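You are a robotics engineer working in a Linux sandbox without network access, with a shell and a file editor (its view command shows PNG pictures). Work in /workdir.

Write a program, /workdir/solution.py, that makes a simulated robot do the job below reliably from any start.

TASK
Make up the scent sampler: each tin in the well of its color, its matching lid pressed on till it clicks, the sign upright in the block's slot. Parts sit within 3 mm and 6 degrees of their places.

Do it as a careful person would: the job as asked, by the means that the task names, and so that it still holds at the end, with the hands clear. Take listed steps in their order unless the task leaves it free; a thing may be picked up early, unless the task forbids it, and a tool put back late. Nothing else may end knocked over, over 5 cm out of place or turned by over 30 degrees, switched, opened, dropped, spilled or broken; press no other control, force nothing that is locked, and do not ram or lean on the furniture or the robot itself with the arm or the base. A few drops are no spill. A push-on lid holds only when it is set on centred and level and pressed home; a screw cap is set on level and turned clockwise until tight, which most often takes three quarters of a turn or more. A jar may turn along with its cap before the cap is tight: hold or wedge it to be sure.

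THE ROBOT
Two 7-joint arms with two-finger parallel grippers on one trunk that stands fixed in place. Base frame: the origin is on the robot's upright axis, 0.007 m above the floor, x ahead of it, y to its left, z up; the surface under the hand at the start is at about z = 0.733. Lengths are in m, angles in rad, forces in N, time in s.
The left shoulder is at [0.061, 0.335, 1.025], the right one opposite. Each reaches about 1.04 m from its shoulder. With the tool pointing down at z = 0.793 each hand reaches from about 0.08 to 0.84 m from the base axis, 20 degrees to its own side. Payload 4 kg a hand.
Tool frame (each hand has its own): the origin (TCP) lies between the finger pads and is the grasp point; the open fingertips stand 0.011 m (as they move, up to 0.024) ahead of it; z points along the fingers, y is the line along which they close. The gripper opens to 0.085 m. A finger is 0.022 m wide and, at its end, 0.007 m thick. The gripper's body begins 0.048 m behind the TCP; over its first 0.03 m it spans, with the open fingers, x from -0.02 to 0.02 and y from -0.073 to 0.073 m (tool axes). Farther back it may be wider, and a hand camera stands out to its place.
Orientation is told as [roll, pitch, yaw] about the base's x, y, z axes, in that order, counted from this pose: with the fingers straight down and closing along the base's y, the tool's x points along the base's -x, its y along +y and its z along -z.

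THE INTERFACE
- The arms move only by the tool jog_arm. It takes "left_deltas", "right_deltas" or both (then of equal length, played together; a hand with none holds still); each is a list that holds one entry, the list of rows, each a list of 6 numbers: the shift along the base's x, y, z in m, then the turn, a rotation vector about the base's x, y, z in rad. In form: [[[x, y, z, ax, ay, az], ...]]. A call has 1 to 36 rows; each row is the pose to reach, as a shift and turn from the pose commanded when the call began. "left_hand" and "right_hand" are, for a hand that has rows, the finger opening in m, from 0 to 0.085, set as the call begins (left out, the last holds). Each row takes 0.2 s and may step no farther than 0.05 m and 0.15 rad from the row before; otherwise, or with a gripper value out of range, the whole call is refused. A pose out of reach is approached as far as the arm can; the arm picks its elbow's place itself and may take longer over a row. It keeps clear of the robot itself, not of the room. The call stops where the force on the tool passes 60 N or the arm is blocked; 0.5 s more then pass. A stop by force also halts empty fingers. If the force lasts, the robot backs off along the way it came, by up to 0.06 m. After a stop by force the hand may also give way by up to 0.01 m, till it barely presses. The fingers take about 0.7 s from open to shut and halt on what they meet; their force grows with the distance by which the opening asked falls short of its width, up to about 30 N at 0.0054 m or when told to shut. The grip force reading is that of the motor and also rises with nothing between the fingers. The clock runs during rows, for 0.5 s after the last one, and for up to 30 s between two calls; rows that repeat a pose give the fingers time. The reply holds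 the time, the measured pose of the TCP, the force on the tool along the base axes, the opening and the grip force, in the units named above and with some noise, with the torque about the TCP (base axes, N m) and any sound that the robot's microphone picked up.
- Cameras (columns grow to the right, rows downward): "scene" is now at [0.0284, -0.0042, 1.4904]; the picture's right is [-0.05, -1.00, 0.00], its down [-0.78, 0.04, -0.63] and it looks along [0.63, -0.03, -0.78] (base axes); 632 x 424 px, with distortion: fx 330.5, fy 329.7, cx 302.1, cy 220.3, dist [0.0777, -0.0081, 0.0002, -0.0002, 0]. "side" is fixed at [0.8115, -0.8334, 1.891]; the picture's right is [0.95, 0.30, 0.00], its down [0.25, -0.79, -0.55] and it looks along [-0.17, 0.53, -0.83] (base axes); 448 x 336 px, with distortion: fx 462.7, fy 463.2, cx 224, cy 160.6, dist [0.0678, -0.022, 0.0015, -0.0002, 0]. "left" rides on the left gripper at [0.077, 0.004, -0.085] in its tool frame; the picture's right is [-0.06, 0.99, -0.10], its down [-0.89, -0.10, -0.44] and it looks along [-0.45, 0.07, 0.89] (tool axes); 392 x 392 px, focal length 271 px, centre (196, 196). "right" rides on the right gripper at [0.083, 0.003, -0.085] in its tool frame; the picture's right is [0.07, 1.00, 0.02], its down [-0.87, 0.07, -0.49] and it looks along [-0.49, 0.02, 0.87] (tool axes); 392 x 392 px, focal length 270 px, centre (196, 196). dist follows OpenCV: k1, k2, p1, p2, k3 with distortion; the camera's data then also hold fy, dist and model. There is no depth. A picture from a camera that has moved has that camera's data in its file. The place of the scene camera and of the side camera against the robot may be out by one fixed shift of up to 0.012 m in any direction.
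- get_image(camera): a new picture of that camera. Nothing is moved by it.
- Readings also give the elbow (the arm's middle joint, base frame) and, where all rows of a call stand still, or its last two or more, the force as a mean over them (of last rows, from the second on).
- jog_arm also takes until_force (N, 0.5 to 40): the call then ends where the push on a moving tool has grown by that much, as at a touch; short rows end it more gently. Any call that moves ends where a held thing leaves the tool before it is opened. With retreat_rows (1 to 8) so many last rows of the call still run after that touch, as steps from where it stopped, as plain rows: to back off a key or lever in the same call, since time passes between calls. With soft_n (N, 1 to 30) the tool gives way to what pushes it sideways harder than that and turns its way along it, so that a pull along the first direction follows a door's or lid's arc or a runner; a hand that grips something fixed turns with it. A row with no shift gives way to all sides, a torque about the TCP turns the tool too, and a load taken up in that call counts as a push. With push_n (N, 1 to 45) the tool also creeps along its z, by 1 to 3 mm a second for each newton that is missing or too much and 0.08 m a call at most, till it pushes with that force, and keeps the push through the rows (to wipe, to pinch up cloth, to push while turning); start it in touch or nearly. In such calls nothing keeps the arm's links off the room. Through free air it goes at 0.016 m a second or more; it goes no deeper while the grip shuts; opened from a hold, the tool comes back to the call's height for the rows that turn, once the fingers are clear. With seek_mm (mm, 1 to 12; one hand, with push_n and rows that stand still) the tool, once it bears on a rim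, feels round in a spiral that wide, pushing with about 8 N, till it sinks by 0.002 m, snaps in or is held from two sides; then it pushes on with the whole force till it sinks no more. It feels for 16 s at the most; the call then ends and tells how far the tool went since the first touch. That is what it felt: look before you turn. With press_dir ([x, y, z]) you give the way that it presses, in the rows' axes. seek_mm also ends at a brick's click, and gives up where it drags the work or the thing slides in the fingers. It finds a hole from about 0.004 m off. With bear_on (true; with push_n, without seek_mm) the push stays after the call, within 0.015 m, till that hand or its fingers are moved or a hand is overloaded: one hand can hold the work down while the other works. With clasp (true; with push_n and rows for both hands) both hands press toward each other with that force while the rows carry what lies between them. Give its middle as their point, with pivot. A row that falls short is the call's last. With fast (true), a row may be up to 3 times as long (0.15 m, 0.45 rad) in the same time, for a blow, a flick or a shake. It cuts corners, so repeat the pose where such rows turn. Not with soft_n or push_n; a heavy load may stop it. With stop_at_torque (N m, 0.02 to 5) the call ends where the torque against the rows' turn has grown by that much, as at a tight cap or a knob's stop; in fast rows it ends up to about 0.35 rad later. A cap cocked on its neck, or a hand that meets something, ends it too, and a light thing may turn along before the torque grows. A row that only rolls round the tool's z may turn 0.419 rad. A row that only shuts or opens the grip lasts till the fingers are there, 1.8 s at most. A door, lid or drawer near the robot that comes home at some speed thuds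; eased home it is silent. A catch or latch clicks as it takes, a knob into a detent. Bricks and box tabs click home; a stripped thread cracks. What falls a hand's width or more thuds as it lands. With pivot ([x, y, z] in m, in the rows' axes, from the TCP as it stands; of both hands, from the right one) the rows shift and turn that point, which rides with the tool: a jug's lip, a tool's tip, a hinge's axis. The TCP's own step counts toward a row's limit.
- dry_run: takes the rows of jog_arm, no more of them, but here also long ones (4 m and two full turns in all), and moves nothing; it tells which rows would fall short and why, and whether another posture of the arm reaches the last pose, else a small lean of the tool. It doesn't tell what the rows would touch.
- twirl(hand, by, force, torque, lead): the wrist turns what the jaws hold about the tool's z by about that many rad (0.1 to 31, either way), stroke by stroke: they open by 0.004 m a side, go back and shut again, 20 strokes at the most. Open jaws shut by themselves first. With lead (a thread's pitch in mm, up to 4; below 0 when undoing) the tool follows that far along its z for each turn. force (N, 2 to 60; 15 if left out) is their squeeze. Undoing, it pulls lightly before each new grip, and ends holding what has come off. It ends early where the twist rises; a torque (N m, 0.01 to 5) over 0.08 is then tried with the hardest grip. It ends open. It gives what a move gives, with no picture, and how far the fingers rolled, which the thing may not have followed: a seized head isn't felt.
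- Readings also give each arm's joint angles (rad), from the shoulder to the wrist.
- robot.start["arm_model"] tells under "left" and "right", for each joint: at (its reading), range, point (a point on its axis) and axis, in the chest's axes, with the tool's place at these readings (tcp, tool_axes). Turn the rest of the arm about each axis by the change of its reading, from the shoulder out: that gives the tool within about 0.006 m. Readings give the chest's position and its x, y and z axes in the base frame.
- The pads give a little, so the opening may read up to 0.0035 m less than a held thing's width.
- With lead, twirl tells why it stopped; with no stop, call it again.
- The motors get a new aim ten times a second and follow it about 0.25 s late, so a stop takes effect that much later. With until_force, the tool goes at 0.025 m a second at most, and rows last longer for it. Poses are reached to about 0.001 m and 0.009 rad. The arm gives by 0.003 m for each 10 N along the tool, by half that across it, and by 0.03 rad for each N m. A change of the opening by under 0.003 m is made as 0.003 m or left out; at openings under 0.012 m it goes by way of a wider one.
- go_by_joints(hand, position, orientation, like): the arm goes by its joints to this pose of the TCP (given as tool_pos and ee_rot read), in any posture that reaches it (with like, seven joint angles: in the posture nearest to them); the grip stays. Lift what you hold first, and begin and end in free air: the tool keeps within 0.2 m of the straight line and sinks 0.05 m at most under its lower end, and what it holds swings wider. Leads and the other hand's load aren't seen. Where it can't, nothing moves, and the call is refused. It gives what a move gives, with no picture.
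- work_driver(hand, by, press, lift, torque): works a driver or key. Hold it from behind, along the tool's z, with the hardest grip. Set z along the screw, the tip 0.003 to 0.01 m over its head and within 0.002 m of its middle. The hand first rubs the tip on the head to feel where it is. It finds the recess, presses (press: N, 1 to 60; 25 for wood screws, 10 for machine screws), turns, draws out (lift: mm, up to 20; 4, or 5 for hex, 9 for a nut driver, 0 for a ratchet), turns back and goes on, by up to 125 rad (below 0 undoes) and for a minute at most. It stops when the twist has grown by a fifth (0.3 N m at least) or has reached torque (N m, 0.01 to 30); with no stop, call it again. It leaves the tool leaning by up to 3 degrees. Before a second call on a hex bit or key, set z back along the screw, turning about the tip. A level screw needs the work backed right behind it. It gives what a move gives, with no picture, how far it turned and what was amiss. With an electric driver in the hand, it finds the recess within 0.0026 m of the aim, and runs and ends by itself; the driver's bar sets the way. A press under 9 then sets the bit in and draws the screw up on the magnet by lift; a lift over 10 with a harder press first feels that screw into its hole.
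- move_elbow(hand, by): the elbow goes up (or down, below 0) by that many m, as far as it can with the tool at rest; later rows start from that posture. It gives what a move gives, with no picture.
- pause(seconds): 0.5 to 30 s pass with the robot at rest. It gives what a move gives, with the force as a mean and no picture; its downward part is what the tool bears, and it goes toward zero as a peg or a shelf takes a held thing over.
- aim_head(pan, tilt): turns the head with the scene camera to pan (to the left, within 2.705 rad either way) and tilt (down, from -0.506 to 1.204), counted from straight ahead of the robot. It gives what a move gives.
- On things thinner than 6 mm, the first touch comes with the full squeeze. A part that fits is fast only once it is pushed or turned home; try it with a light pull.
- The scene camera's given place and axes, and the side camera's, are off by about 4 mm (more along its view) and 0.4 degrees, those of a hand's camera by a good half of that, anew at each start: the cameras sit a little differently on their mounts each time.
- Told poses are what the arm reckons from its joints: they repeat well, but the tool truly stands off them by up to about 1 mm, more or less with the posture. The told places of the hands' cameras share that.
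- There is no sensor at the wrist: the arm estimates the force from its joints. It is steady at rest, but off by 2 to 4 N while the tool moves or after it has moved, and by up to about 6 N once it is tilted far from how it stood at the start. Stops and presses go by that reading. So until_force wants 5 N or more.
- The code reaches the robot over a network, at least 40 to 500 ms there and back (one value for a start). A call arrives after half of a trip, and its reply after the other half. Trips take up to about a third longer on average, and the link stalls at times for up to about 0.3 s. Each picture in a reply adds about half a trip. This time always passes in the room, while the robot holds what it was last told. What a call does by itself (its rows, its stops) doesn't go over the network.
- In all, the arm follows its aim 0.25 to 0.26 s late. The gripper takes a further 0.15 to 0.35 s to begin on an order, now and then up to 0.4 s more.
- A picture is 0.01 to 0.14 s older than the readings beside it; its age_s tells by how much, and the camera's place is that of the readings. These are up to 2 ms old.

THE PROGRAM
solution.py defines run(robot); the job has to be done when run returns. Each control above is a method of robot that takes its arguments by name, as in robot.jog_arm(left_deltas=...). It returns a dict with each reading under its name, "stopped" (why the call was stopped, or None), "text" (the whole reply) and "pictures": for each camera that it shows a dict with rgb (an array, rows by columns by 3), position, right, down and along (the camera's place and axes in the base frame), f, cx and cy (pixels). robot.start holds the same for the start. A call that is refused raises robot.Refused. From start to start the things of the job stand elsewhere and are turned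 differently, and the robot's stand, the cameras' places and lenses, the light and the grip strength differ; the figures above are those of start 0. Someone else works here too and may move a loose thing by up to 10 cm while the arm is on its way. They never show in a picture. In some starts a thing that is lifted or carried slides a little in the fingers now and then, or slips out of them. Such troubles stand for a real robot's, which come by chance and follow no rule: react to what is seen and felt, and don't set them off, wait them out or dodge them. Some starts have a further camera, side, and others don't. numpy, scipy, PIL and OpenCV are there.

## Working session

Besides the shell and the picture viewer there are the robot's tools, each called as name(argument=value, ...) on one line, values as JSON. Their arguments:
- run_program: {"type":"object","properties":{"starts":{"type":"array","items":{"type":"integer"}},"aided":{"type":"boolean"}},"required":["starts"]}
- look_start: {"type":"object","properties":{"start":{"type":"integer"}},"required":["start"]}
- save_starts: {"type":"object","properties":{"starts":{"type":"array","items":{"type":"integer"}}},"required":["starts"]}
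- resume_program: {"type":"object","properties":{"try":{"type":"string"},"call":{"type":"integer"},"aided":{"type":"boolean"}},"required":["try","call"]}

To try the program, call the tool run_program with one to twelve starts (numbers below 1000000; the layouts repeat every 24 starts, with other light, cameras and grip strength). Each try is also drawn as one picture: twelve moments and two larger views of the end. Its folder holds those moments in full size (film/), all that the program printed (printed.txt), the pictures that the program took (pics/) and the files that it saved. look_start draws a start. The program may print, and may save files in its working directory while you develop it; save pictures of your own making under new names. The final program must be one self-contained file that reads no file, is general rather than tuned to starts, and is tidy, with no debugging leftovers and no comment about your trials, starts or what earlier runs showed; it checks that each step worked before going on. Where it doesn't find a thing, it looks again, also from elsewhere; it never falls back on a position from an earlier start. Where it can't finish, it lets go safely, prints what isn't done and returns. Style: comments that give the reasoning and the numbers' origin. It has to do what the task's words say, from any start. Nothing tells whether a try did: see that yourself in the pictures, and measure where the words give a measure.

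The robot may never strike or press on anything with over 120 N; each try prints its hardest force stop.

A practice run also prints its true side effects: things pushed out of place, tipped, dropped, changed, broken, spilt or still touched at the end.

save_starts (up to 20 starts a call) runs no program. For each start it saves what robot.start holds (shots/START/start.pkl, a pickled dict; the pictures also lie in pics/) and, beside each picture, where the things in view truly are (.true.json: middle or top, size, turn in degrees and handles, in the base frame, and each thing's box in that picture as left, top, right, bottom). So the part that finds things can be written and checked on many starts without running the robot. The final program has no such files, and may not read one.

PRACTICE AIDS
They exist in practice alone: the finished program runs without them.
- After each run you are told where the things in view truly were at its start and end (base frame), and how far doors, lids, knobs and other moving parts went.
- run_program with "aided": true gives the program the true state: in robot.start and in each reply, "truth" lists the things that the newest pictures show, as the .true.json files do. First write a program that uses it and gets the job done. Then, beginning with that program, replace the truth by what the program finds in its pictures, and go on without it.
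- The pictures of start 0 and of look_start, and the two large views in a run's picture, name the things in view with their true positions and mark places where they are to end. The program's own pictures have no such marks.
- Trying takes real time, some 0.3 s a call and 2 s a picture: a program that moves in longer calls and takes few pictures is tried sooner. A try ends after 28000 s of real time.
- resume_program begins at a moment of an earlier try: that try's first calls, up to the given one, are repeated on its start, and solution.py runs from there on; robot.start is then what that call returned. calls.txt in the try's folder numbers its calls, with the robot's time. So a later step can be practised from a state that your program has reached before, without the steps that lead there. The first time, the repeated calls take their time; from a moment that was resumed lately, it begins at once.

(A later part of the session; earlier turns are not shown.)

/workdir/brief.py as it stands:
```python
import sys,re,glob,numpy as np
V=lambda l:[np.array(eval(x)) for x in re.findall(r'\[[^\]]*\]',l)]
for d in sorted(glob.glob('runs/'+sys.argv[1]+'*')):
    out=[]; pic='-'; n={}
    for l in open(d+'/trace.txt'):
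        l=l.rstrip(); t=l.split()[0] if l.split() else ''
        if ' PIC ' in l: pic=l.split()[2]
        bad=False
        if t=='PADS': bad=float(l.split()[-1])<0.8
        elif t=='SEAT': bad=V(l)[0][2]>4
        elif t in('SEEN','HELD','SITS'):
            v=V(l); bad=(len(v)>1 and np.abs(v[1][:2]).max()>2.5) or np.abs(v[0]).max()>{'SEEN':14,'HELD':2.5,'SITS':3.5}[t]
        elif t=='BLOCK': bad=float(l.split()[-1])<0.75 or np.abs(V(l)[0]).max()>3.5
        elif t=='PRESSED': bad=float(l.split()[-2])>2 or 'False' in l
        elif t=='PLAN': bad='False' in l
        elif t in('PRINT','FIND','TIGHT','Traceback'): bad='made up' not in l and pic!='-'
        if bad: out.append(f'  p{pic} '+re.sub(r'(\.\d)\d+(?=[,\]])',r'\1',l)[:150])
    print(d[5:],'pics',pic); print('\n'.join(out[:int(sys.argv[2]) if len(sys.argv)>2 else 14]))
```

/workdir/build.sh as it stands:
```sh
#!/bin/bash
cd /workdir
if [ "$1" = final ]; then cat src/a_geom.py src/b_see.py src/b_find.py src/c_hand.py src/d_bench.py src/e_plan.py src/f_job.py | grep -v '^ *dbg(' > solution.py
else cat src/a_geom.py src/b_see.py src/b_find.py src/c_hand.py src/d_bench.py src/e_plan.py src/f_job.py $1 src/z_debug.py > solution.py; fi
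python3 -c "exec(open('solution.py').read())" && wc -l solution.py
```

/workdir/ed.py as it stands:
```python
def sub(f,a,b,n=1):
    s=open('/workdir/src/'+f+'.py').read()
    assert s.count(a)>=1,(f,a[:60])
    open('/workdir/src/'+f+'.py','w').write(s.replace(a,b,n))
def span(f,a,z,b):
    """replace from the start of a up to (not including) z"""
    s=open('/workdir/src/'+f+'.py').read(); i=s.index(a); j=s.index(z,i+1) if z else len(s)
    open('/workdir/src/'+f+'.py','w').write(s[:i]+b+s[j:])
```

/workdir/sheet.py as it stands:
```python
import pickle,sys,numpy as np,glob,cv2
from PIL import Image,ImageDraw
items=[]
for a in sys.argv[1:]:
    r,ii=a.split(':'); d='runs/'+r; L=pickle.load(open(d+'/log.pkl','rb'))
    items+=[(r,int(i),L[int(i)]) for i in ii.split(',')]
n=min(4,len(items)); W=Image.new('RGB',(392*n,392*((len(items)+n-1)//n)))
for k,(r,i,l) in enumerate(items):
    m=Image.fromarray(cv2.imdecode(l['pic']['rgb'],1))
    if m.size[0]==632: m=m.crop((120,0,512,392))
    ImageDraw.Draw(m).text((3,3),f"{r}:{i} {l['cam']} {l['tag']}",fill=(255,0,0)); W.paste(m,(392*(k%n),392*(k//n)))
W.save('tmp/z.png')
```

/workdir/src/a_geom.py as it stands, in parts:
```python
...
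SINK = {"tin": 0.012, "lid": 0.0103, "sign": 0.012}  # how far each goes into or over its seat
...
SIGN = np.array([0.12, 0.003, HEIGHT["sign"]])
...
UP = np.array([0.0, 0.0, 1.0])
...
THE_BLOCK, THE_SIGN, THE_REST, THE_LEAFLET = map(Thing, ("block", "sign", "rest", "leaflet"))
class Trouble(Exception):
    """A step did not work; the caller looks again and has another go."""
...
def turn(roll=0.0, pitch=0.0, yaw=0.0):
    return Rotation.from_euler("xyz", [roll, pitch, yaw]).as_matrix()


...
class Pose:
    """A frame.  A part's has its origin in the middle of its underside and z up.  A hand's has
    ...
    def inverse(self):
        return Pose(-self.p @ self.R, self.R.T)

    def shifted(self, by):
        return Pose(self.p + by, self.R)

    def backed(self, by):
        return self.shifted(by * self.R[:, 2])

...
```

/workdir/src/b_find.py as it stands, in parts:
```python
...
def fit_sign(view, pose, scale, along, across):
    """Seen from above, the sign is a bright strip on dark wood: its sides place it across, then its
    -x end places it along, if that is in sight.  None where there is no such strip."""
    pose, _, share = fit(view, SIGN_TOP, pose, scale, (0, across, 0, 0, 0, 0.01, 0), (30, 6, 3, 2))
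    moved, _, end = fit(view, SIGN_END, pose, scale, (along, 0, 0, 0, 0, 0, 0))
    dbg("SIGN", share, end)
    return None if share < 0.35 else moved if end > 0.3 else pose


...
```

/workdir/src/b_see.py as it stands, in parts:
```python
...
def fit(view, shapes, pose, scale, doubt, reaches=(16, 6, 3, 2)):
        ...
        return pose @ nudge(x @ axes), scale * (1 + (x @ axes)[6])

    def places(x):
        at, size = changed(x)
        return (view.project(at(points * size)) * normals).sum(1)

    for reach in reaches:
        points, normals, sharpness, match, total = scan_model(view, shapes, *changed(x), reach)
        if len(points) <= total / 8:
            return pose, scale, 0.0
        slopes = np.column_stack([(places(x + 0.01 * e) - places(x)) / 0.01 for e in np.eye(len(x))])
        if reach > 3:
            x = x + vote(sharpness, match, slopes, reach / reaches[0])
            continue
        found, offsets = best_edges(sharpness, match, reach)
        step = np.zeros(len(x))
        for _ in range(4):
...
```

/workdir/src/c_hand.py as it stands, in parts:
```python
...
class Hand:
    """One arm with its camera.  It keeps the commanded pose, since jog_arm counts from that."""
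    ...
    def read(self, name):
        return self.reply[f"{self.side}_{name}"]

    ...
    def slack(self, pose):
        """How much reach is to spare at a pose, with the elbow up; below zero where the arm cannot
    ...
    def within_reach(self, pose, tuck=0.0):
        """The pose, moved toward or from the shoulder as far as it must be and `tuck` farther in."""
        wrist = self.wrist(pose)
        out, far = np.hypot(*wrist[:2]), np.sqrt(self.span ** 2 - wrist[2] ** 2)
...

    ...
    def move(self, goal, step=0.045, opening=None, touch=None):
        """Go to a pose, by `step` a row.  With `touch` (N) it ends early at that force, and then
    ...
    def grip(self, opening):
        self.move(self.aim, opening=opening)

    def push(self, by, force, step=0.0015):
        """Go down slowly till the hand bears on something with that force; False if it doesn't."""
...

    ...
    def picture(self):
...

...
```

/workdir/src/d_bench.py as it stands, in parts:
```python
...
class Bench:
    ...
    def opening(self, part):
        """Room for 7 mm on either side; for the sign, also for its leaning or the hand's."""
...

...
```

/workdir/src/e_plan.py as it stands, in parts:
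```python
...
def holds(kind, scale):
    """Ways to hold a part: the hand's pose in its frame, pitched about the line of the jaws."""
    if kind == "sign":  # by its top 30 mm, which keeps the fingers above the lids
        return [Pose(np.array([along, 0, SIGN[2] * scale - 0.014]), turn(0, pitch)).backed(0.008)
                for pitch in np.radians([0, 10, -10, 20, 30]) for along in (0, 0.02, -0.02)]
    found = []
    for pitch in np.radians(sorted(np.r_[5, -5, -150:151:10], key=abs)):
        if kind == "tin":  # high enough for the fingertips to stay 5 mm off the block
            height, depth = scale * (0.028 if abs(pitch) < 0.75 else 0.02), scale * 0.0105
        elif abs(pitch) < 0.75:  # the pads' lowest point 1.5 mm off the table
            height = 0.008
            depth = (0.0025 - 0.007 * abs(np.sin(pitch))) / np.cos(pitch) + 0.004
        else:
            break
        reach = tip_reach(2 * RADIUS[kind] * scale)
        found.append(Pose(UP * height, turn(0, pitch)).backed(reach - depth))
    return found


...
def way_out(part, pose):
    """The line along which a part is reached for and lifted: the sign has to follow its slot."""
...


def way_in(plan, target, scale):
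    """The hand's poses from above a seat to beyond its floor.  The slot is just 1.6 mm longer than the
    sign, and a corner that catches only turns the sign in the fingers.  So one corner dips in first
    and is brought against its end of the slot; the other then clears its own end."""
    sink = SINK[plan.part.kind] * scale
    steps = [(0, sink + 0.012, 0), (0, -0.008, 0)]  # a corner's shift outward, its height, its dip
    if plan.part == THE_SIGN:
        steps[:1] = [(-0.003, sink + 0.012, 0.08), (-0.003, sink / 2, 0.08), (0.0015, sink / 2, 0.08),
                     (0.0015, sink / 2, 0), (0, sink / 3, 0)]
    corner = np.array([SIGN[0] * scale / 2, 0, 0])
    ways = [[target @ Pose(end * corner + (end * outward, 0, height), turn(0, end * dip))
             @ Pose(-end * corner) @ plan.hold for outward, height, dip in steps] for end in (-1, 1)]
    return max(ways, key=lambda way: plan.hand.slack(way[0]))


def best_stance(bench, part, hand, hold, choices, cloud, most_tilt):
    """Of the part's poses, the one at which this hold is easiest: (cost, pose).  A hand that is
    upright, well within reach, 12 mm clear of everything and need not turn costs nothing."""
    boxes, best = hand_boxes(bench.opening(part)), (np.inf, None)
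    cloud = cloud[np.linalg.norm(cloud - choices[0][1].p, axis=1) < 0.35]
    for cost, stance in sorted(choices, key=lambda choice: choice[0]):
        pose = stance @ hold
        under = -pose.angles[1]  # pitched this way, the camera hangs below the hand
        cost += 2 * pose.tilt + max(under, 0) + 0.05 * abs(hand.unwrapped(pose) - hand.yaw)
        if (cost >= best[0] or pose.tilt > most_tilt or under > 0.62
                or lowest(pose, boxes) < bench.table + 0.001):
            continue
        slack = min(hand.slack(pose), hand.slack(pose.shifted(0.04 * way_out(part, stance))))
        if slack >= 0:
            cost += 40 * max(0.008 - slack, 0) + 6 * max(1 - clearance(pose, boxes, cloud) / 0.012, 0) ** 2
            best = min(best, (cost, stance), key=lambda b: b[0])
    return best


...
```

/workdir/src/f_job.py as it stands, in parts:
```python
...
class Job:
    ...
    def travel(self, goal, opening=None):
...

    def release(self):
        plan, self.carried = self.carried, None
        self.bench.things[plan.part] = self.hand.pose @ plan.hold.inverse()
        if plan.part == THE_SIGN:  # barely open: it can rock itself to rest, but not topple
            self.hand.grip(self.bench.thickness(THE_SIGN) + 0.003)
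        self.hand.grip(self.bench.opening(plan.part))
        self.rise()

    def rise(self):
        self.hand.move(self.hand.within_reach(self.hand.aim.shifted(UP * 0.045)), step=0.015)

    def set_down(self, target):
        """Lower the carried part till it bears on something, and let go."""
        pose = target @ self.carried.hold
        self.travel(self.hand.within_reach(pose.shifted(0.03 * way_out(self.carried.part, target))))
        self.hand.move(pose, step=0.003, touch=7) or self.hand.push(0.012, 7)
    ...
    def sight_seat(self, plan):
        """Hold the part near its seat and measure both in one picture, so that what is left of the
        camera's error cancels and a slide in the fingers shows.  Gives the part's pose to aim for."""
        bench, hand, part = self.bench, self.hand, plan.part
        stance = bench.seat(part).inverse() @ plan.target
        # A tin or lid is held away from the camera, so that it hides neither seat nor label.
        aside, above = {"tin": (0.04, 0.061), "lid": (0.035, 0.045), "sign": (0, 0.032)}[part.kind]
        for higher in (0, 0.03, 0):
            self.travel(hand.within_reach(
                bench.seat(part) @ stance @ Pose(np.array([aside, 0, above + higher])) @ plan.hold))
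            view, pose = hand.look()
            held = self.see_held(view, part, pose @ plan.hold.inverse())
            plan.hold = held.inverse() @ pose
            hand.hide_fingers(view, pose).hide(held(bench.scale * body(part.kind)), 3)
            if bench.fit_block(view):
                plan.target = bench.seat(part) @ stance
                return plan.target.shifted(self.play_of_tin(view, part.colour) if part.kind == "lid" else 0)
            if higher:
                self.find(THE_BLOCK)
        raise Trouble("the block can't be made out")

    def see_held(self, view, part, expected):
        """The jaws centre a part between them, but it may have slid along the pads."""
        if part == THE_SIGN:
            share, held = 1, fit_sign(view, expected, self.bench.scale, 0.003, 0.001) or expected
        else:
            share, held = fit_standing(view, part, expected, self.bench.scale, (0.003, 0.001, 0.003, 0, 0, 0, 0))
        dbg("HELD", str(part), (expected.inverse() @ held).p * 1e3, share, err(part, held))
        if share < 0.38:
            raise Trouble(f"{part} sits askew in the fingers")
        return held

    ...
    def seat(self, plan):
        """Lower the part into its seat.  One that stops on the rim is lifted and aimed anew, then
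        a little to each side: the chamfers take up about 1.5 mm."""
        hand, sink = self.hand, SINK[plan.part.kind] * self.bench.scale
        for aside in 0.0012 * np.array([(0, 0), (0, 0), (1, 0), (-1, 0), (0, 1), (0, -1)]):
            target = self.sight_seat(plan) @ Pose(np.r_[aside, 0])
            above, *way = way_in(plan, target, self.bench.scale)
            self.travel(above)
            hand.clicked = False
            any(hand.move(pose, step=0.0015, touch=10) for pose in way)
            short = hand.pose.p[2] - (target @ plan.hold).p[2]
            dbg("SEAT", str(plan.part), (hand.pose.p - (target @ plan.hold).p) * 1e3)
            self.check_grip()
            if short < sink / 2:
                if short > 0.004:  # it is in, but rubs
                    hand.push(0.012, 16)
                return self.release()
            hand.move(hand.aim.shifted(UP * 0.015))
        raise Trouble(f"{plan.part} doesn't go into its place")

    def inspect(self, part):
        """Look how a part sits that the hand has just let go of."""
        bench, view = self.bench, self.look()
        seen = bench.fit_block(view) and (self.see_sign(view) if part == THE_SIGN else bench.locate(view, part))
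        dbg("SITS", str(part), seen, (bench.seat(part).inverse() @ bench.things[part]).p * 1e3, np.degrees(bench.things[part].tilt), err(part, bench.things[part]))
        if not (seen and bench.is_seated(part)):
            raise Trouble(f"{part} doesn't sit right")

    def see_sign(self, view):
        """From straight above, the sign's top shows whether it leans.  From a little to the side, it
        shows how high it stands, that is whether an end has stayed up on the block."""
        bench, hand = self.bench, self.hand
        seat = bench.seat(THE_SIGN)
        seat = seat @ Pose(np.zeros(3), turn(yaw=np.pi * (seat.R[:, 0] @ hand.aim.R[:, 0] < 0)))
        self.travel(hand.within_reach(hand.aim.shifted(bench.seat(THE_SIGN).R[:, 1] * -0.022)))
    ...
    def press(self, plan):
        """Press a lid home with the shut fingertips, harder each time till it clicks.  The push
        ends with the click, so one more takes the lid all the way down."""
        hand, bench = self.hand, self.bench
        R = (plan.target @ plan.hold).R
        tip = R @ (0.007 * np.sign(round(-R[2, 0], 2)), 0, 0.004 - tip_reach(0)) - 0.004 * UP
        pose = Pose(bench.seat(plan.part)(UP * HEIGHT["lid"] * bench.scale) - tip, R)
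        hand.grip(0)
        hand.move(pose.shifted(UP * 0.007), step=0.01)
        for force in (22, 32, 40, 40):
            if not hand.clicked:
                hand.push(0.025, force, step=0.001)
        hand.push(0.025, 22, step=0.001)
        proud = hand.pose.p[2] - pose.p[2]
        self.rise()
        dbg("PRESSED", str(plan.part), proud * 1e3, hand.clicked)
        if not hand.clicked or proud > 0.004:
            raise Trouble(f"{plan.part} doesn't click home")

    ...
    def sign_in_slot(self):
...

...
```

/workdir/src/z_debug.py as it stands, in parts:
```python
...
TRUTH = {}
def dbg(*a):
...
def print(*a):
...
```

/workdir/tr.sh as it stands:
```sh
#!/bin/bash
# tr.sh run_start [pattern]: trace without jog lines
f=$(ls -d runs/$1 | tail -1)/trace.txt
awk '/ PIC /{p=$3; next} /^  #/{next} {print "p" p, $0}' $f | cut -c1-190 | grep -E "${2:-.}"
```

resume_program(try="012_start4", call=213, aided=true)

```text
start 4: the program ran to its end; ended at 395 s after 22 calls; force stops 0; side effects: sampler blue lid is still touched; picture: runs/014_start4/film.png
truly, at the start (base frame, m): sampler block middle [0.62, -0.101, 0.757], turned -106.0 degrees; purple tin candle middle [0.502, -0.121, 0.762], turned -75.0 degrees; green tin candle middle [0.444, 0.314, 0.762], turned -37.0 degrees; yellow tin candle middle [0.542, 0.277, 0.762], turned 56.0 degrees; pink tin candle middle [0.629, 0.207, 0.762], turned 152.0 degrees; blue tin candle middle [0.401, 0.13, 0.762], turned -130.0 degrees; sampler sign middle [0.764, -0.175, 0.793], turned 79.0 degrees; purple tin lid middle [0.786, -0.417, 0.75], turned 89.0 degrees; green tin lid middle [0.486, -0.2, 0.75], turned -142.0 degrees; yellow tin lid middle [0.486, -0.353, 0.75], turned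 -158.0 degrees; pink tin lid middle [0.617, -0.328, 0.75], turned 20.0 degrees; blue tin lid middle [0.33, -0.063, 0.75], turned -150.0 degrees; sign rest middle [0.764, -0.175, 0.754], turned -101.0 degrees
truly, at the end (base frame, m): sampler block middle [0.62, -0.1, 0.757], turned -106.0 degrees; purple tin candle middle [0.655, 0.029, 0.776], turned -75.0 degrees; green tin candle middle [0.637, -0.035, 0.776], turned -7.0 degrees; yellow tin candle middle [0.619, -0.099, 0.776], turned 56.0 degrees; pink tin candle middle [0.601, -0.165, 0.776], turned 61.0 degrees; blue tin candle middle [0.582, -0.229, 0.776], turned -97.0 degrees; sampler sign middle [0.764, -0.175, 0.793], turned 79.0 degrees; purple tin lid middle [0.655, 0.029, 0.791], turned 86.0 degrees; green tin lid middle [0.637, -0.035, 0.791], turned -113.0 degrees; yellow tin lid middle [0.619, -0.099, 0.791], turned -159.0 degrees; pink tin lid middle [0.601, -0.165, 0.791], turned 20.0 degrees; blue tin lid middle [0.583, -0.229, 0.793], turned -151.0 degrees; sign rest middle [0.764, -0.175, 0.754], turned -101.0 degrees; leaflet middle [0.928, 0.041, 0.879], turned -91.0 degrees
gripped [ 0.5823 -0.2293  0.8064] [0.8, 0.4, 0.1] [([0.786, 0.799], [0.582, -0.229, 0.793]), ([0.758, 0.795], [0.582, -0.229, 0.776])] False
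lifted [ 0.5822 -0.2292  0.8126] [0.6, 0.3, -2.0] [([0.793, 0.805], [0.582, -0.229, 0.799]), ([0.764, 0.801], [0.582, -0.229, 0.783])] False
back [ 0.5822 -0.2293  0.827 ] [0.1, 0.3, 0.2] [([0.786, 0.799], [0.582, -0.229, 0.793]), ([0.758, 0.795], [0.582, -0.229, 0.776])] False
22 [ 0.5821 -0.2291  0.823 ] [-0.2, -0.7, 2.7] [([0.786, 0.799], [0.582, -0.229, 0.793]), ([0.758, 0.795], [0.582, -0.229, 0.776])] False
32 [ 0.5822 -0.2291  0.8229] [-1.1, -0.8, 5.4] [([0.786, 0.799], [0.582, -0.229, 0.793]), ([0.758, 0.795], [0.582, -0.229, 0.776])] False
40 [ 0.5824 -0.229   0.8229] [-0.3, -0.2, 4.9] [([0.786, 0.799], [0.583, -0.229, 0.793]), ([0.758, 0.795], [0.582, -0.229, 0.776])] False
```

```bash
cd /workdir && awk '/PIC 45/{f=1} f; /PIC 47/{f=0}' runs/012_start63/trace.txt | cut -c1-200; awk '/t go into its/{f=1} f; /PIC 55/{f=0}' runs/012_start63/trace.txt | cut -c1-200; ./tr.sh 012_start40 | tail -22 | cut -c1-120; ./tr.sh 012_start59 | tail -16 | head -8| cut -c1-120; ./tr.sh 012_start5 | grep -E '^p(49|50|51) '; python3 sheet.py 012_start63:46,52 012_start40:47,48 012_start26:6,7,8,41
```

```text
  #222 PIC 45 right picture<look<look<approach
SIGN 0.831 0.542
REST [0.796, -0.304, 0.75] -1.355 0.771
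SEEN the sign [0.473, 0.481, 0.0] 0.0 ERR [0.6, 0.5, 0.8] tilt 0
  #223 r 388.8 12 {'until_force': 8} [0.7889, -0.3051, 0.8359] [0.087, -0.002, -1.361] F [0.4, -0.2, -0.6] w 0.06 0.1 j [-0.6, 0.5, 1.6]
  #224 r 390.4 1 {'right_hand': 0.0} [0.7892, -0.3052, 0.836] [0.089, -0.002, -1.36] F [1.1, 0.2, -0.7] w 0.003 29.7 j [-0.6, 0.5, 1.6]
  #225 r 392.1 6  [0.7863, -0.3051, 0.8712] [0.087, -0.002, -1.36] F [0.6, -0.7, -2.8] w 0.003 30.2 j [-0.6, 0.4, 1.6]
  #226 r 393.8 1  [0.7831, -0.3062, 0.9038] [0.086, -0.002, -1.361] F [1.1, 0.0, -0.8] w 0.003 29.7 j [-0.5, 0.4, 1.6]
  #227 r 396.1 5  [0.7105, -0.1248, 0.9056] [0.003, 0.004, -1.778] F [1.0, 0.0, -0.5] w 0.003 29.9 j [-0.5, 0.5, 0.9]
  #228 r 397.1 1  [0.7103, -0.1252, 0.8772] [0.003, 0.002, -1.787] F [-1.0, -0.4, -2.3] w 0.003 29.8 j [-0.5, 0.6, 0.9]
  #229 PIC 46 right picture<look<sight_seat<seat
SIGN 0.737 0.625
HELD the sign [-2.892, -1.534, 0.0] 1 ERR [-1.3, 4.2, 22.4] tilt 0
BLOCK [0.504, 0.047, 0.137] 0.452 1.0
  #230 r 398.0 1  [0.7108, -0.1313, 0.8738] [0.0, 0.08, -1.787] F [-1.1, -0.9, -1.2] w 0.003 29.7 j [-0.6, 0.7, 0.9]
  #231 r 400.3 13 {'until_force': 10} [0.7111, -0.1324, 0.8725] [-0.002, 0.078, -1.789] F [-1.5, -1.8, -0.6] w 0.003 29.8 j [-0.6, 0.7, 0.9] stopped in row 9 (right hand): touch
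SEAT the sign [-0.367, -4.368, 26.972]
  #232 r 401.9 1  [0.711, -0.1323, 0.8881] [0.0, 0.083, -1.787] F [-1.0, 0.1, -1.7] w 0.003 29.5 j [-0.6, 0.7, 0.9]
  #233 r 403.4 1  [0.7119, -0.1276, 0.8787] [0.002, 0.003, -1.79] F [0.4, 1.3, 3.7] w 0.003 29.8 j [-0.5, 0.6, 0.9]
  #234 PIC 47 right picture<look<sight_seat<seat
PRINT Trouble: the sign doesn't go into its place
  #258 r 430.6 1  [0.7092, -0.1314, 0.9105] [0.002, 0.079, -1.78] F [0.6, -0.5, -2.9] w 0.003 30.0 j [-0.5, 0.7, 0.9]
  #259 r 432.4 5  [0.7838, -0.3089, 0.9057] [0.085, 0.0, -1.356] F [1.5, -0.9, -0.9] w 0.0 28.7 j [-0.5, 0.3, 1.7] stopped in row 5 (right hand): the held thing left the tool; the commanded pose is no
PRINT Trouble: the right arm stopped in row 5 (right hand): the held thing left the tool; the commanded pose is now the measured one
PLAN the sign right 1.88 [5.0, -0.0, -78.0] [0.0, -0.0, -102.0] True
  #260 r 433.8 1 {'right_hand': 0.06} [0.7841, -0.3063, 0.8912] [0.084, -0.002, -1.358] F [1.3, 0.1, 0.0] w 0.06 0.1 j [-0.5, 0.4, 1.6]
  #261 PIC 52 right picture<look<look<approach
SIGN 0.305 0.5
REST [0.805, -0.302, 0.75] -1.434 0.425
SEARCH rest [0.808, -0.305, 0.75] -1.501 0.895
SIGN 0.29 0.5
REST [0.805, -0.302, 0.75] -1.434 0.425
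FIND the sign
  #262 r 436.1 7 {'right_hand': 0.085} [0.7356, -0.2674, 0.9503] [0.002, -0.004, -0.52] F [1.9, 0.2, -2.3] w 0.085 0.1 j [-0.6, 0.4, 2.4]
  #263 PIC 53 right picture<look<look<look_down_on
SIGN 0.42 0.458
REST [0.795, -0.304, 0.75] -1.356 0.661
PLAN the sign right 0.88 [7.0, -0.0, -78.0] [0.0, -0.0, -102.0] True
  #264 r 438.4 7 {'right_hand': 0.06} [0.778, -0.3057, 0.8914] [0.12, 0.005, -1.365] F [0.6, -0.2, -0.7] w 0.06 0.0 j [-0.5, 0.6, 1.6]
  #265 PIC 54 right picture<look<look<approach
SIGN 0.481 0.542
REST [0.794, -0.304, 0.75] -1.358 0.651
SEEN the sign [-0.085, 0.068, 0.0] 5.392 ERR [57.9, -19.6, 23.6] tilt 87
PLAN the sign right 0.75 [5.0, -0.0, -78.0] [0.0, -0.0, -102.0] True
  #266 r 439.5 1 {'right_hand': 0.06} [0.7818, -0.3037, 0.8912] [0.098, 0.0, -1.358] F [1.6, -0.5, -1.8] w 0.06 0.1 j [-0.5, 0.5, 1.6]
  #267 PIC 55 right picture<look<look<approach
p46 BLOCK [0.637, -0.657, -0.288] -0.336 0.983
p46 SEAT the sign [0.344, -0.276, -2.446]
p47 BLOCK [-0.02, -0.213, 0.163] -0.361 0.993
p48 SIGN 1.0 0.958
p48 SIGN 0.993 1.0
p48 SITS the sign True [0.051, 0.0, -0.82] 6.31 ERR [-0.1, -0.8, -0.5] tilt 6
p48 PRINT Trouble: the sign doesn't sit right
p48 PLAN the sign left 1.44 [0.0, 10.0, 108.0] [0.0, 10.0, 108.0] True
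p49 BLOCK [-0.58, 0.859, -0.185] 3.401 0.993
p50 BLOCK [-0.158, -0.036, 0.019] 0.462 0.986
p51 SIGN 0.928 0.875
p51 SIGN 0.948 0.875
p51 SITS the sign True [1.862, -0.0, -2.587] 5.967 ERR [-0.3, -1.0, -2.5] tilt 6
p51 PRINT Trouble: the sign doesn't sit right
p51 PLAN the sign left 1.52 [0.0, 10.0, 109.0] [0.0, 10.0, 109.0] True
p52 BLOCK [0.334, 0.117, 0.212] 0.314 0.993
p53 BLOCK [-0.194, -0.02, -0.092] -0.359 0.993
p54 SIGN 1.0 0.875
p54 SIGN 1.0 0.875
p54 SITS the sign True [-0.127, -0.608, 0.209] 0.331 ERR [-0.1, -0.4, 0.7] tilt 0
p54 PRINT The sampler is made up.
p54 CPU 19.892
p48 HELD the sign [0.909, -0.244, 0.0] 1 ERR [-0.1, -0.4, -1.6] tilt 0
p48 BLOCK [0.546, 0.292, -0.055] -0.031 0.978
p48 SEAT the sign [0.15, -0.038, -1.134]
p49 BLOCK [0.186, 0.106, 0.307] -0.135 0.987
p50 SIGN 0.971 0.667
p50 SIGN 1.0 0.667
p50 SITS the sign True [-0.776, 0.001, -0.362] 6.274 ERR [0.1, 0.2, 0.3] tilt 7
p50 PRINT Trouble: the sign doesn't sit right
p49 SIGN 0.9 0.75
p49 REST [0.81, -0.033, 0.741] -1.413 0.79
p49 SEEN the sign [4.157, 1.881, 0.0] 0.0 ERR [-0.8, 4.9, 0.2] tilt 0
p49 PLAN the sign right 4.1 [13.0, 20.0, -77.0] [0.0, 20.0, -87.0] True
p50 SIGN 0.95 0.958
p50 REST [0.81, -0.033, 0.741] -1.413 0.601
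p50 SEEN the sign [0.229, -4.402, 0.0] 0.0 ERR [-0.6, 0.5, 0.2] tilt 0
p50 PLAN the sign right 4.07 [13.0, 20.0, -77.0] [0.0, 20.0, -87.0] True
p51 SIGN 0.957 0.958
p51 REST [0.81, -0.033, 0.741] -1.413 0.592
p51 SEEN the sign [0.213, 0.174, 0.0] 0.0 ERR [-0.4, 0.7, 0.2] tilt 0
```

View /workdir/tmp/z.png

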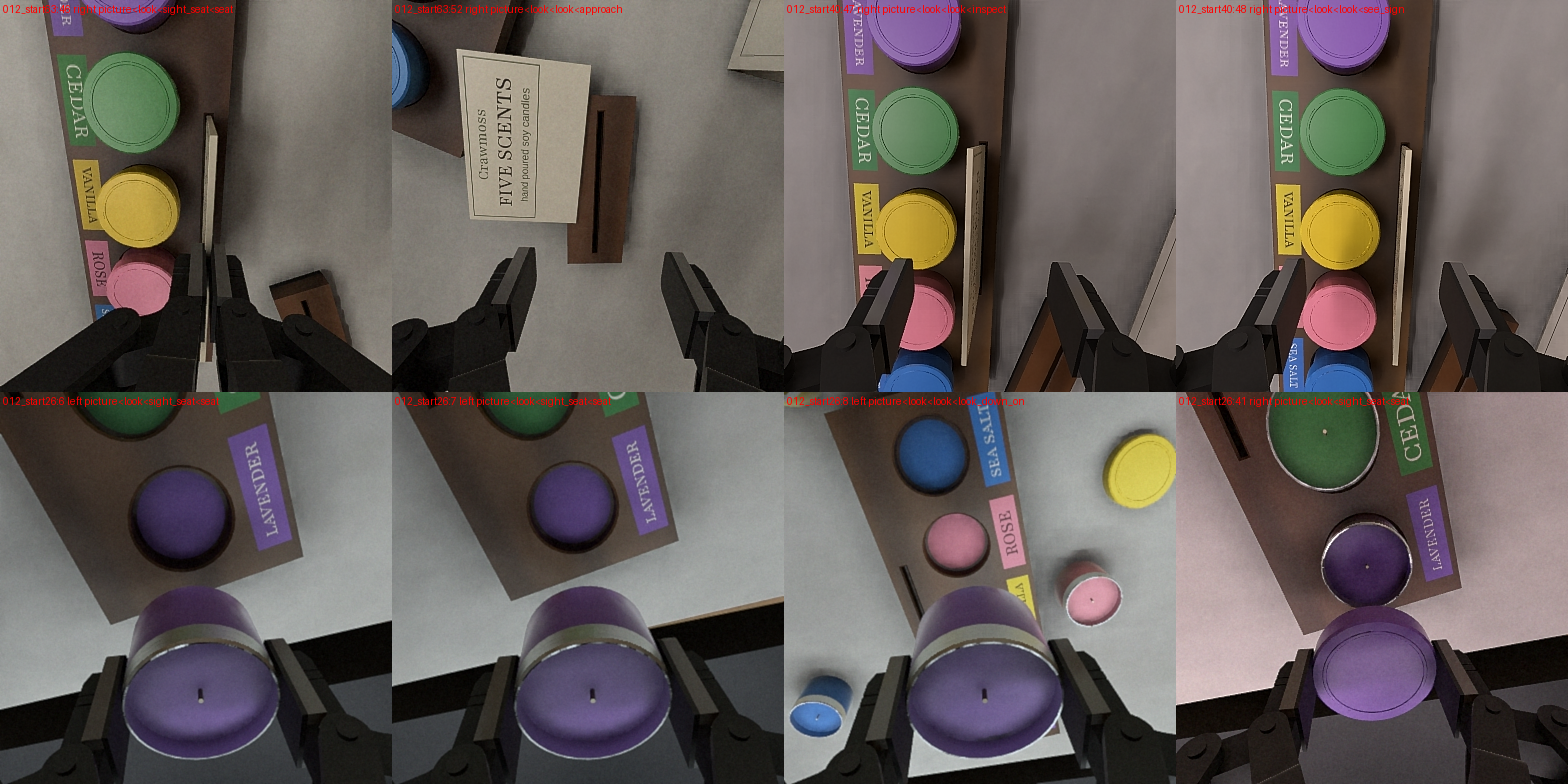

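```bash
cd /workdir && awk '/PIC 46/{f=1} f; /PIC 50/{f=0}' runs/012_start40/trace.txt | grep -E 'hand|until' | cut -c1-170; cat > tmp/x_rel.py <<'E'

def run(robot):
    h = Hand(robot, "right")
    base = h.aim; base = base.shifted(-UP * 0.007); rng = np.random.default_rng(1); t = 0.0029
    h.grip(0.06); res = {}
    for k in range(8):
        off = rng.uniform(-0.0012, 0.0012)
        for name in ("cage3", "cage0.7", "lift+cage0.7", "wide+cage0.7", "direct"):
            g = base.shifted(base.R[:, 1] * off)
            h.move(g.shifted(UP * 0.004)); h.move(g, step=0.002); h.grip(0); h.push(0.008, 10, step=0.0015)
            if name.startswith("lift"): h.move(h.aim.shifted(UP * 0.002))
            if name.startswith("wide"): h.grip(0.012)
            if name != "direct": h.grip(t + float(name.split("cage")[1]) / 1e3)
            w = h.width, h.read("finger_force")
            h.grip(0.05); h.picture()
            res.setdefault(name, []).append((TRUTH['sampler sign']['tilt'], *w))
    for n, r in res.items(): print(n, [x[0] for x in r], r[0][1:], r[1][1:])
E
./build.sh tmp/x_rel.py
```

```text
  #225 r 409.9 12 {'until_force': 10} [0.7138, -0.042, 0.8429] [0.012, 0.251, -1.241] F [1.8, -0.5, 1.5] w 0.003 24.2 j [-0.3, 0.4, 1.5]
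  #226 r 411.4 4 {'until_force': 10} [0.7152, -0.0448, 0.8438] [0.012, 0.258, -1.239] F [1.6, 2.6, 2.3] w 0.003 23.8 j [-0.3, 0.4, 1.6]
  #227 r 413.2 6 {'until_force': 10} [0.7134, -0.0397, 0.8391] [0.016, 0.183, -1.239] F [0.9, 2.7, 0.5] w 0.003 23.8 j [-0.3, 0.4, 1.5]
  #228 r 414.3 2 {'until_force': 10} [0.7131, -0.0394, 0.8368] [0.016, 0.182, -1.239] F [1.2, 2.0, 0.4] w 0.003 23.6 j [-0.3, 0.4, 1.5]
  #229 r 416.6 8 {'until_force': 10} [0.7138, -0.0388, 0.8313] [0.017, 0.175, -1.243] F [-1.1, -0.1, 8.0] w 0.003 23.6 j [-0.3, 0.4, 1.5]
  #230 r 418.5 1 {'right_hand': 0.0059} [0.7136, -0.0389, 0.8312] [0.014, 0.174, -1.243] F [1.1, 0.7, 0.5] w 0.006 0.2 j [-0.3, 0.4, 1.5]
  #231 r 419.9 1 {'right_hand': 0.06} [0.7136, -0.0389, 0.8314] [0.016, 0.174, -1.243] F [1.1, 0.8, 0.3] w 0.06 0.1 j [-0.3, 0.4, 1.5]
  #238 l 434.9 23 {'left_hand': 0.06} [0.7065, -0.0178, 0.8833] [0.0, 0.166, 1.892] F [-0.2, 0.9, -0.5] w 0.062 0.0 j [-0.3, 0.4, 0.7]
  #240 l 438.0 11 {'until_force': 8} [0.7069, -0.0163, 0.8339] [0.002, 0.17, 1.894] F [-0.2, 0.0, 0.4] w 0.062 0.1 j [-0.3, 0.6, 0.8]
  #241 l 439.9 1 {'left_hand': 0.0} [0.707, -0.0161, 0.8338] [0.002, 0.17, 1.894] F [-0.1, 0.2, 0.4] w 0.003 23.7 j [-0.3, 0.6, 0.8]
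  #242 l 442.1 6 {'until_force': 6} [0.7071, -0.016, 0.8338] [0.002, 0.171, 1.894] F [-0.6, 0.3, 1.0] w 0.003 24.5 j [-0.3, 0.6, 0.8] stopped in row 6 (left hand): touch
  #243 l 443.5 1 {'left_hand': 0.0059} [0.7071, -0.016, 0.8338] [0.002, 0.171, 1.894] F [-0.6, -0.1, 0.2] w 0.006 0.1 j [-0.3, 0.6, 0.8]
  #244 l 445.2 1 {'left_hand': 0.06} [0.707, -0.0165, 0.8338] [0.002, 0.171, 1.894] F [-0.4, -0.2, -0.1] w 0.06 0.1 j [-0.3, 0.6, 0.8]
1539 solution.py
```

```bash
cd /workdir && sed -i 's/base = h.aim; base = base.shifted(-UP \* 0.007);/base = h.aim;/; s/h.push(0.008, 10/h.push(0.014, 10/' tmp/x_rel.py && ./build.sh tmp/x_rel.py
```

```text
1539 solution.py
```

resume_program(try="012_start40", call=231, aided=true)

```text
start 40: the program ran to its end; ended at 801 s after 292 calls; force stops 0; side effects: the hand isn't clear of sampler sign; picture: runs/015_start40/film.png
truly, at the start (base frame, m): sampler block middle [0.674, -0.049, 0.757], turned -71.0 degrees; purple tin candle middle [0.604, 0.237, 0.762], turned -14.0 degrees; green tin candle middle [0.701, 0.217, 0.762], turned -146.0 degrees; yellow tin candle middle [0.764, 0.16, 0.762], turned 33.0 degrees; pink tin candle middle [0.516, 0.157, 0.762], turned 65.0 degrees; blue tin candle middle [0.362, 0.046, 0.762], turned 58.0 degrees; sampler sign middle [0.825, -0.156, 0.792], turned 92.0 degrees; purple tin lid middle [0.657, -0.265, 0.751], turned 85.0 degrees; green tin lid middle [0.489, -0.426, 0.751], turned 16.0 degrees; yellow tin lid middle [0.555, -0.062, 0.751], turned 17.0 degrees; pink tin lid middle [0.411, -0.234, 0.751], turned 0.0 degrees; blue tin lid middle [0.762, -0.322, 0.751], turned 8.0 degrees; sign rest middle [0.825, -0.156, 0.755], turned -88.0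 degrees
truly, at the end (base frame, m): sampler block middle [0.675, -0.049, 0.757], turned -71.0 degrees; purple tin candle middle [0.633, 0.071, 0.776], turned -10.0 degrees; green tin candle middle [0.654, 0.011, 0.776], turned -173.0 degrees; yellow tin candle middle [0.674, -0.049, 0.776], turned -12.0 degrees; pink tin candle middle [0.694, -0.109, 0.776], turned 39.0 degrees; blue tin candle middle [0.714, -0.169, 0.776], turned 57.0 degrees; sampler sign middle [0.71, -0.037, 0.799], turned 109.0 degrees; purple tin lid middle [0.633, 0.071, 0.79], turned 88.0 degrees; green tin lid middle [0.654, 0.011, 0.79], turned 22.0 degrees; yellow tin lid middle [0.674, -0.049, 0.79], turned 20.0 degrees; pink tin lid middle [0.694, -0.109, 0.79], turned 3.0 degrees; blue tin lid middle [0.714, -0.169, 0.79], turned 12.0 degrees; sign rest middle [0.822, -0.156, 0.755], turned -88.0 degrees; leaflet middle [0.951, 0.086, 0.872], turned -82.0 degrees
cage3 [2, 0, 6, 1, 6, 6, 6, 6] (0.0061, 0.0) (0.0061, 0.0)
cage0.7 [1, 6, 6, 2, 6, 6, 1, 2] (0.0029, 12.6) (0.0029, 12.7)
lift+cage0.7 [1, 1, 6, 1, 0, 6, 2, 6] (0.0029, 12.5) (0.0029, 12.2)
wide+cage0.7 [0, 1, 2, 0, 3, 6, 2, 2] (0.004, 0.1) (0.004, 0.0)
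direct [6, 0, 6, 1, 2, 1, 2, 6] (0.0029, 23.6) (0.0029, 23.6)
```

```bash
cd /workdir && cat > tmp/x_rel.py <<'E'

def run(robot):
    h = Hand(robot, "right")
    base = h.aim; t = 0.0029
    F = Pose(base.p, turn(0.016, 0, base.yaw)).backed(-0.076); hold = F.inverse() @ base; F = Pose(F.p, turn(yaw=base.yaw))
    print('foot', F.p, F.R[:, 1])
    h.grip(0.05)
    for name in ("direct", "cage"):
      for r in (-1, 0, 1, 2):
        line = []
        for d in (-2, -1, 0, 1, 2):
            out = []
            for k in range(2):
                g = F @ Pose(np.zeros(3), turn(np.radians(r))) @ hold
                h.move(g.shifted(UP * 0.004)); h.move(g, step=0.002); h.grip(0)
                g = g.shifted(F.R[:, 1] * d / 1e3)
                h.move(g.shifted(UP * 0.003)); h.push(0.018, 8, step=0.0015)
                if name == "cage": h.grip(0.012); h.grip(t + 0.0007)
                h.grip(0.05); h.picture(); T = TRUTH['sampler sign']
                out.append(f"{T['tilt']}({(np.array(T['centre']) - F.p) @ F.R[:, 1] * 1e3:+.0f})")
            line.append(' '.join(out))
        print(name, 'top lean', -r, ' | '.join(line), TRUTH['sampler block']['centre'])
E
./build.sh tmp/x_rel.py
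```

```text
1544 solution.py
```

resume_program(try="012_start40", call=231, aided=true)

```text
start 40: the program ran to its end; ended at 1236 s after 644 calls; force stops 0; side effects: the hand isn't clear of sampler sign; picture: runs/016_start40/film.png
truly, at the start (base frame, m): sampler block middle [0.674, -0.049, 0.757], turned -71.0 degrees; purple tin candle middle [0.604, 0.237, 0.762], turned -14.0 degrees; green tin candle middle [0.701, 0.217, 0.762], turned -146.0 degrees; yellow tin candle middle [0.764, 0.16, 0.762], turned 33.0 degrees; pink tin candle middle [0.516, 0.157, 0.762], turned 65.0 degrees; blue tin candle middle [0.362, 0.046, 0.762], turned 58.0 degrees; sampler sign middle [0.825, -0.156, 0.792], turned 92.0 degrees; purple tin lid middle [0.657, -0.265, 0.751], turned 85.0 degrees; green tin lid middle [0.489, -0.426, 0.751], turned 16.0 degrees; yellow tin lid middle [0.555, -0.062, 0.751], turned 17.0 degrees; pink tin lid middle [0.411, -0.234, 0.751], turned 0.0 degrees; blue tin lid middle [0.762, -0.322, 0.751], turned 8.0 degrees; sign rest middle [0.825, -0.156, 0.755], turned -88.0 degrees
truly, at the end (base frame, m): sampler block middle [0.675, -0.049, 0.757], turned -71.0 degrees; purple tin candle middle [0.633, 0.071, 0.776], turned -10.0 degrees; green tin candle middle [0.654, 0.011, 0.776], turned -173.0 degrees; yellow tin candle middle [0.674, -0.049, 0.776], turned -12.0 degrees; pink tin candle middle [0.694, -0.109, 0.776], turned 39.0 degrees; blue tin candle middle [0.714, -0.169, 0.776], turned 57.0 degrees; sampler sign middle [0.71, -0.036, 0.799], turned 109.0 degrees; purple tin lid middle [0.633, 0.071, 0.79], turned 88.0 degrees; green tin lid middle [0.654, 0.011, 0.79], turned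 22.0 degrees; yellow tin lid middle [0.674, -0.049, 0.79], turned 20.0 degrees; pink tin lid middle [0.694, -0.109, 0.79], turned 3.0 degrees; blue tin lid middle [0.714, -0.169, 0.79], turned 12.0 degrees; sign rest middle [0.822, -0.156, 0.755], turned -88.0 degrees; leaflet middle [0.951, 0.086, 0.872], turned -82.0 degrees
foot [ 0.71495222 -0.03841152  0.75520973] [0.94759179 0.31948364 0.        ]
direct top lean 1 6(+4) 0(-1) | 6(+4) 6(+4) | 2(+1) 2(+1) | 2(+2) 6(+4) | 6(+4) 6(+4) [0.675, -0.049, 0.757]
direct top lean 0 2(+1) 1(-1) | 1(+0) 0(-1) | 6(-4) 6(-4) | 6(-4) 6(-4) | 1(-0) 1(-0) [0.675, -0.049, 0.757]
direct top lean -1 3(-2) 2(-2) | 2(-1) 6(-4) | 2(-2) 2(+1) | 1(+0) 0(+0) | 0(+0) 6(-4) [0.675, -0.049, 0.757]
direct top lean -2 6(-4) 3(-2) | 3(-2) 2(-2) | 3(-2) 6(-4) | 0(+0) 6(-4) | 0(-0) 0(+0) [0.675, -0.049, 0.757]
cage top lean 1 0(-1) 6(-4) | 0(-0) 6(+4) | 6(+4) 6(+4) | 6(+4) 2(+2) | 6(+4) 6(+4) [0.675, -0.049, 0.757]
cage top lean 0 6(-5) 6(+4) | 0(-0) 0(-0) | 6(-5) 0(-0) | 0(+1) 0(+1) | 2(+2) 1(-0) [0.675, -0.049, 0.757]
cage top lean -1 6(-5) 6(-5) | 6(+4) 6(+4) | 0(+1) 3(+2) | 2(+2) 2(+2) | 6(-5) 0(+1) [0.675, -0.049, 0.757]
cage top lean -2 6(-5) 6(-4) | 4(-3) 6(-4) | 6(-4) 0(+0) | 1(+0) 6(-4) | 6(-4) 6(-4) [0.675, -0.049, 0.757]
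```

```bash
cd /workdir && cat > tmp/x_rel.py <<'E'

def run(robot):
    h = Hand(robot, "right")
    base = h.aim; t = 0.0029
    F = Pose(base.p, turn(0.016, 0, base.yaw)).backed(-0.076); hold = F.inverse() @ base; F = Pose(F.p, turn(yaw=base.yaw))
    res = {}; rng = np.random.default_rng(0); P = []
    for k in range(16):
        r, d = rng.uniform(-1, 1, 2); P.append((round(-r, 1), round(d, 1)))
        for name in ("rise2", "rise3", "steps"):
            g = F @ Pose(np.zeros(3), turn(np.radians(r))) @ hold
            h.grip(0.05); h.move(g, step=0.01); h.grip(0)
            g = g.shifted(F.R[:, 1] * d / 1e3)
            h.move(g.shifted(UP * 0.003)); h.push(0.018, 8, step=0.0015)
            def tilt(): h.picture(); return str(TRUTH['sampler sign']['tilt'])
            if name == "steps":
                o = ''
                for w in (0.002, 0.005, 0.008, 0.012, 0.05): h.grip(t + w); o += tilt()
            else:
                h.grip(t + float(name[-1]) / 1e3); w = h.width, h.read("finger_force")
                h.move(h.aim.shifted(UP * 0.04), step=0.003); robot.pause(seconds=1); o = tilt()
                if k < 2: print(name, w)
            res.setdefault(name, []).append(o)
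    print(np.array(P).T)
    for n, r in res.items(): print(n, *r)
E
./build.sh tmp/x_rel.py
```

```text
1546 solution.py
```

resume_program(try="012_start40", call=231, aided=true)

```text
start 40: the program ran to its end; ended at 1142 s after 531 calls; force stops 0; side effects: the hand isn't clear of sampler sign; picture: runs/017_start40/film.png
truly, at the start (base frame, m): sampler block middle [0.674, -0.049, 0.757], turned -71.0 degrees; purple tin candle middle [0.604, 0.237, 0.762], turned -14.0 degrees; green tin candle middle [0.701, 0.217, 0.762], turned -146.0 degrees; yellow tin candle middle [0.764, 0.16, 0.762], turned 33.0 degrees; pink tin candle middle [0.516, 0.157, 0.762], turned 65.0 degrees; blue tin candle middle [0.362, 0.046, 0.762], turned 58.0 degrees; sampler sign middle [0.825, -0.156, 0.792], turned 92.0 degrees; purple tin lid middle [0.657, -0.265, 0.751], turned 85.0 degrees; green tin lid middle [0.489, -0.426, 0.751], turned 16.0 degrees; yellow tin lid middle [0.555, -0.062, 0.751], turned 17.0 degrees; pink tin lid middle [0.411, -0.234, 0.751], turned 0.0 degrees; blue tin lid middle [0.762, -0.322, 0.751], turned 8.0 degrees; sign rest middle [0.825, -0.156, 0.755], turned -88.0 degrees
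truly, at the end (base frame, m): sampler block middle [0.675, -0.049, 0.757], turned -71.0 degrees; purple tin candle middle [0.633, 0.071, 0.776], turned -10.0 degrees; green tin candle middle [0.654, 0.011, 0.776], turned -173.0 degrees; yellow tin candle middle [0.674, -0.049, 0.776], turned -12.0 degrees; pink tin candle middle [0.694, -0.109, 0.776], turned 39.0 degrees; blue tin candle middle [0.714, -0.169, 0.776], turned 57.0 degrees; sampler sign middle [0.71, -0.038, 0.799], turned 109.0 degrees; purple tin lid middle [0.633, 0.071, 0.79], turned 88.0 degrees; green tin lid middle [0.654, 0.011, 0.79], turned 22.0 degrees; yellow tin lid middle [0.674, -0.049, 0.79], turned 20.0 degrees; pink tin lid middle [0.694, -0.109, 0.79], turned 3.0 degrees; blue tin lid middle [0.714, -0.169, 0.79], turned 12.0 degrees; sign rest middle [0.822, -0.156, 0.755], turned -88.0 degrees; leaflet middle [0.951, 0.086, 0.872], turned -82.0 degrees
rise2 (0.0029, 12.5)
rise3 (0.0061, 0.1)
rise2 (0.0029, 12.0)
rise3 (0.0061, 0.1)
[[-0.3  0.9 -0.6 -0.2 -0.1 -0.6 -0.7 -0.5 -0.7  0.4  0.9 -0.3 -0.2 -1.
  -0.4 -0.4]
 [-0.5 -1.   0.8  0.5  0.9 -1.  -0.9 -0.6  0.1 -0.2 -0.8  0.3 -0.2  1.
   0.3 -0.2]]
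rise2 0 1 1 0 0 1 1 0 1 0 1 0 0 1 1 0
rise3 0 0 0 0 0 1 0 6 0 0 0 0 0 0 0 0
steps 01356 13100 00000 00000 01246 13566 11000 01000 11222 01000 11244 02356 02356 11333 02356 02356
```

```bash
cd /workdir && python3 - <<'E'
from ed import *
sub('b_see','if len(points) <= total / 8:','if len(points) <= min(total / 8, 50):')
sub('b_find','None if share < 0.35 else','None if share < 0.55 else')
sub('e_plan','''# by its top 30 mm, which keeps the fingers above the lids
        return [Pose(np.array([along, 0, SIGN[2] * scale - 0.014]), turn(0, pitch)).backed(0.008)''','''# with the pads' whole length, which still keeps them 9 mm above the lids
        return [Pose(np.array([along, 0, 0.047 * scale + 0.016]), turn(0, pitch)).backed(0.008)''')
sub('e_plan','(0, -0.008, 0)]','(0, -0.012, 0)]')
sub('e_plan','[(-0.003, sink + 0.012, 0.08),','[(-0.003, 0.038, 0.08),')
sub('e_plan','''        slack = min(hand.slack(pose), hand.slack(pose.shifted(0.04 * way_out(part, stance))))''','''        slack = min(hand.slack(pose), hand.slack(pose.shifted(lift * way_out(part, stance))))''')
sub('e_plan','''    cloud = cloud[np.linalg.norm(cloud - choices''','''    lift = 0.05 if part == THE_SIGN else 0.04
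    cloud = cloud[np.linalg.norm(cloud - choices''')
sub('f_job','"sign": (0, 0.032)','"sign": (0, 0.045)')
sub('f_job','(0.003, 0.001, 0.003, 0, 0, 0, 0)','(0.004, 0.001, 0.005, 0, 0, 0, 0)')
span('f_job','    def release(self):','    def rise(self):','''    def release(self):
        hand, plan, self.carried = self.hand, self.carried, None
        left = self.bench.things[plan.part] = hand.pose @ plan.hold.inverse()
        if plan.part == THE_SIGN and self.sign_in_slot():
            # Jaws that open wide set the sign rocking till it topples against the slot's side.  So
            # they only loosen by their least step, and slide off its top right over its foot.
            hand.grip(hand.width + 0.0032)
            if hand.read("finger_force") < 5:
                hand.move(hand.aim.shifted(0.05 * (2 * UP - left.R[:, 2])), step=0.003)
                hand.grip(self.bench.opening(THE_SIGN))
                return
        hand.grip(self.bench.opening(plan.part))
        self.rise()

''')
sub('f_job','''            hand.move(hand.aim.shifted(UP * 0.015))
        raise Trouble(f"{plan.part} doesn't go into its place")
''','''            hand.move(hand.aim.shifted(UP * 0.015))
            if plan.part == THE_SIGN:
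                self.feel_foot(plan)
        raise Trouble(f"{plan.part} doesn't go into its place")

    def feel_foot(self, plan):
        """The camera looks down on the sign's edge, and can't tell how far it has slid down in the
        fingers.  Standing it on the block, between the slot and the lids, tells that."""
        bench, hand = self.bench, self.hand
        beside = bench.things[THE_BLOCK].R @ (0, -0.01, SINK["sign"] * bench.scale)
        pose = plan.target.shifted(beside) @ plan.hold
        self.travel(hand.within_reach(pose.shifted(UP * 0.035)))
        if hand.push(0.05, 7):
            plan.hold = plan.hold.shifted(UP * (hand.pose.p[2] - pose.p[2]))
        dbg("FOOT", (hand.pose.p - pose.p) * 1e3)
        hand.move(hand.aim.shifted(UP * 0.01))
''')
span('f_job','''        """Press a lid home with the shut fingertips''','''        hand, bench = self.hand, self.bench
        R =''','''        """Press a lid home with the shut fingertips.  It clicks at 15 to 25 N and is then fast where
        it is, so the push has to go on well beyond that."""
''')
sub('f_job','''        for force in (22, 32, 40, 40):
            if not hand.clicked:
                hand.push(0.025, force, step=0.001)
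        hand.push(0.025, 22, step=0.001)
''','''        for force in (33, 40, 40):
            hand.push(0.04, force, step=0.0012)
            if hand.clicked:
                break
''')
E
sed -i "s/'FIND','TIGHT'/'FIND','FOOT','TIGHT'/" brief.py; ./build.sh
```

```text
1543 solution.py
```

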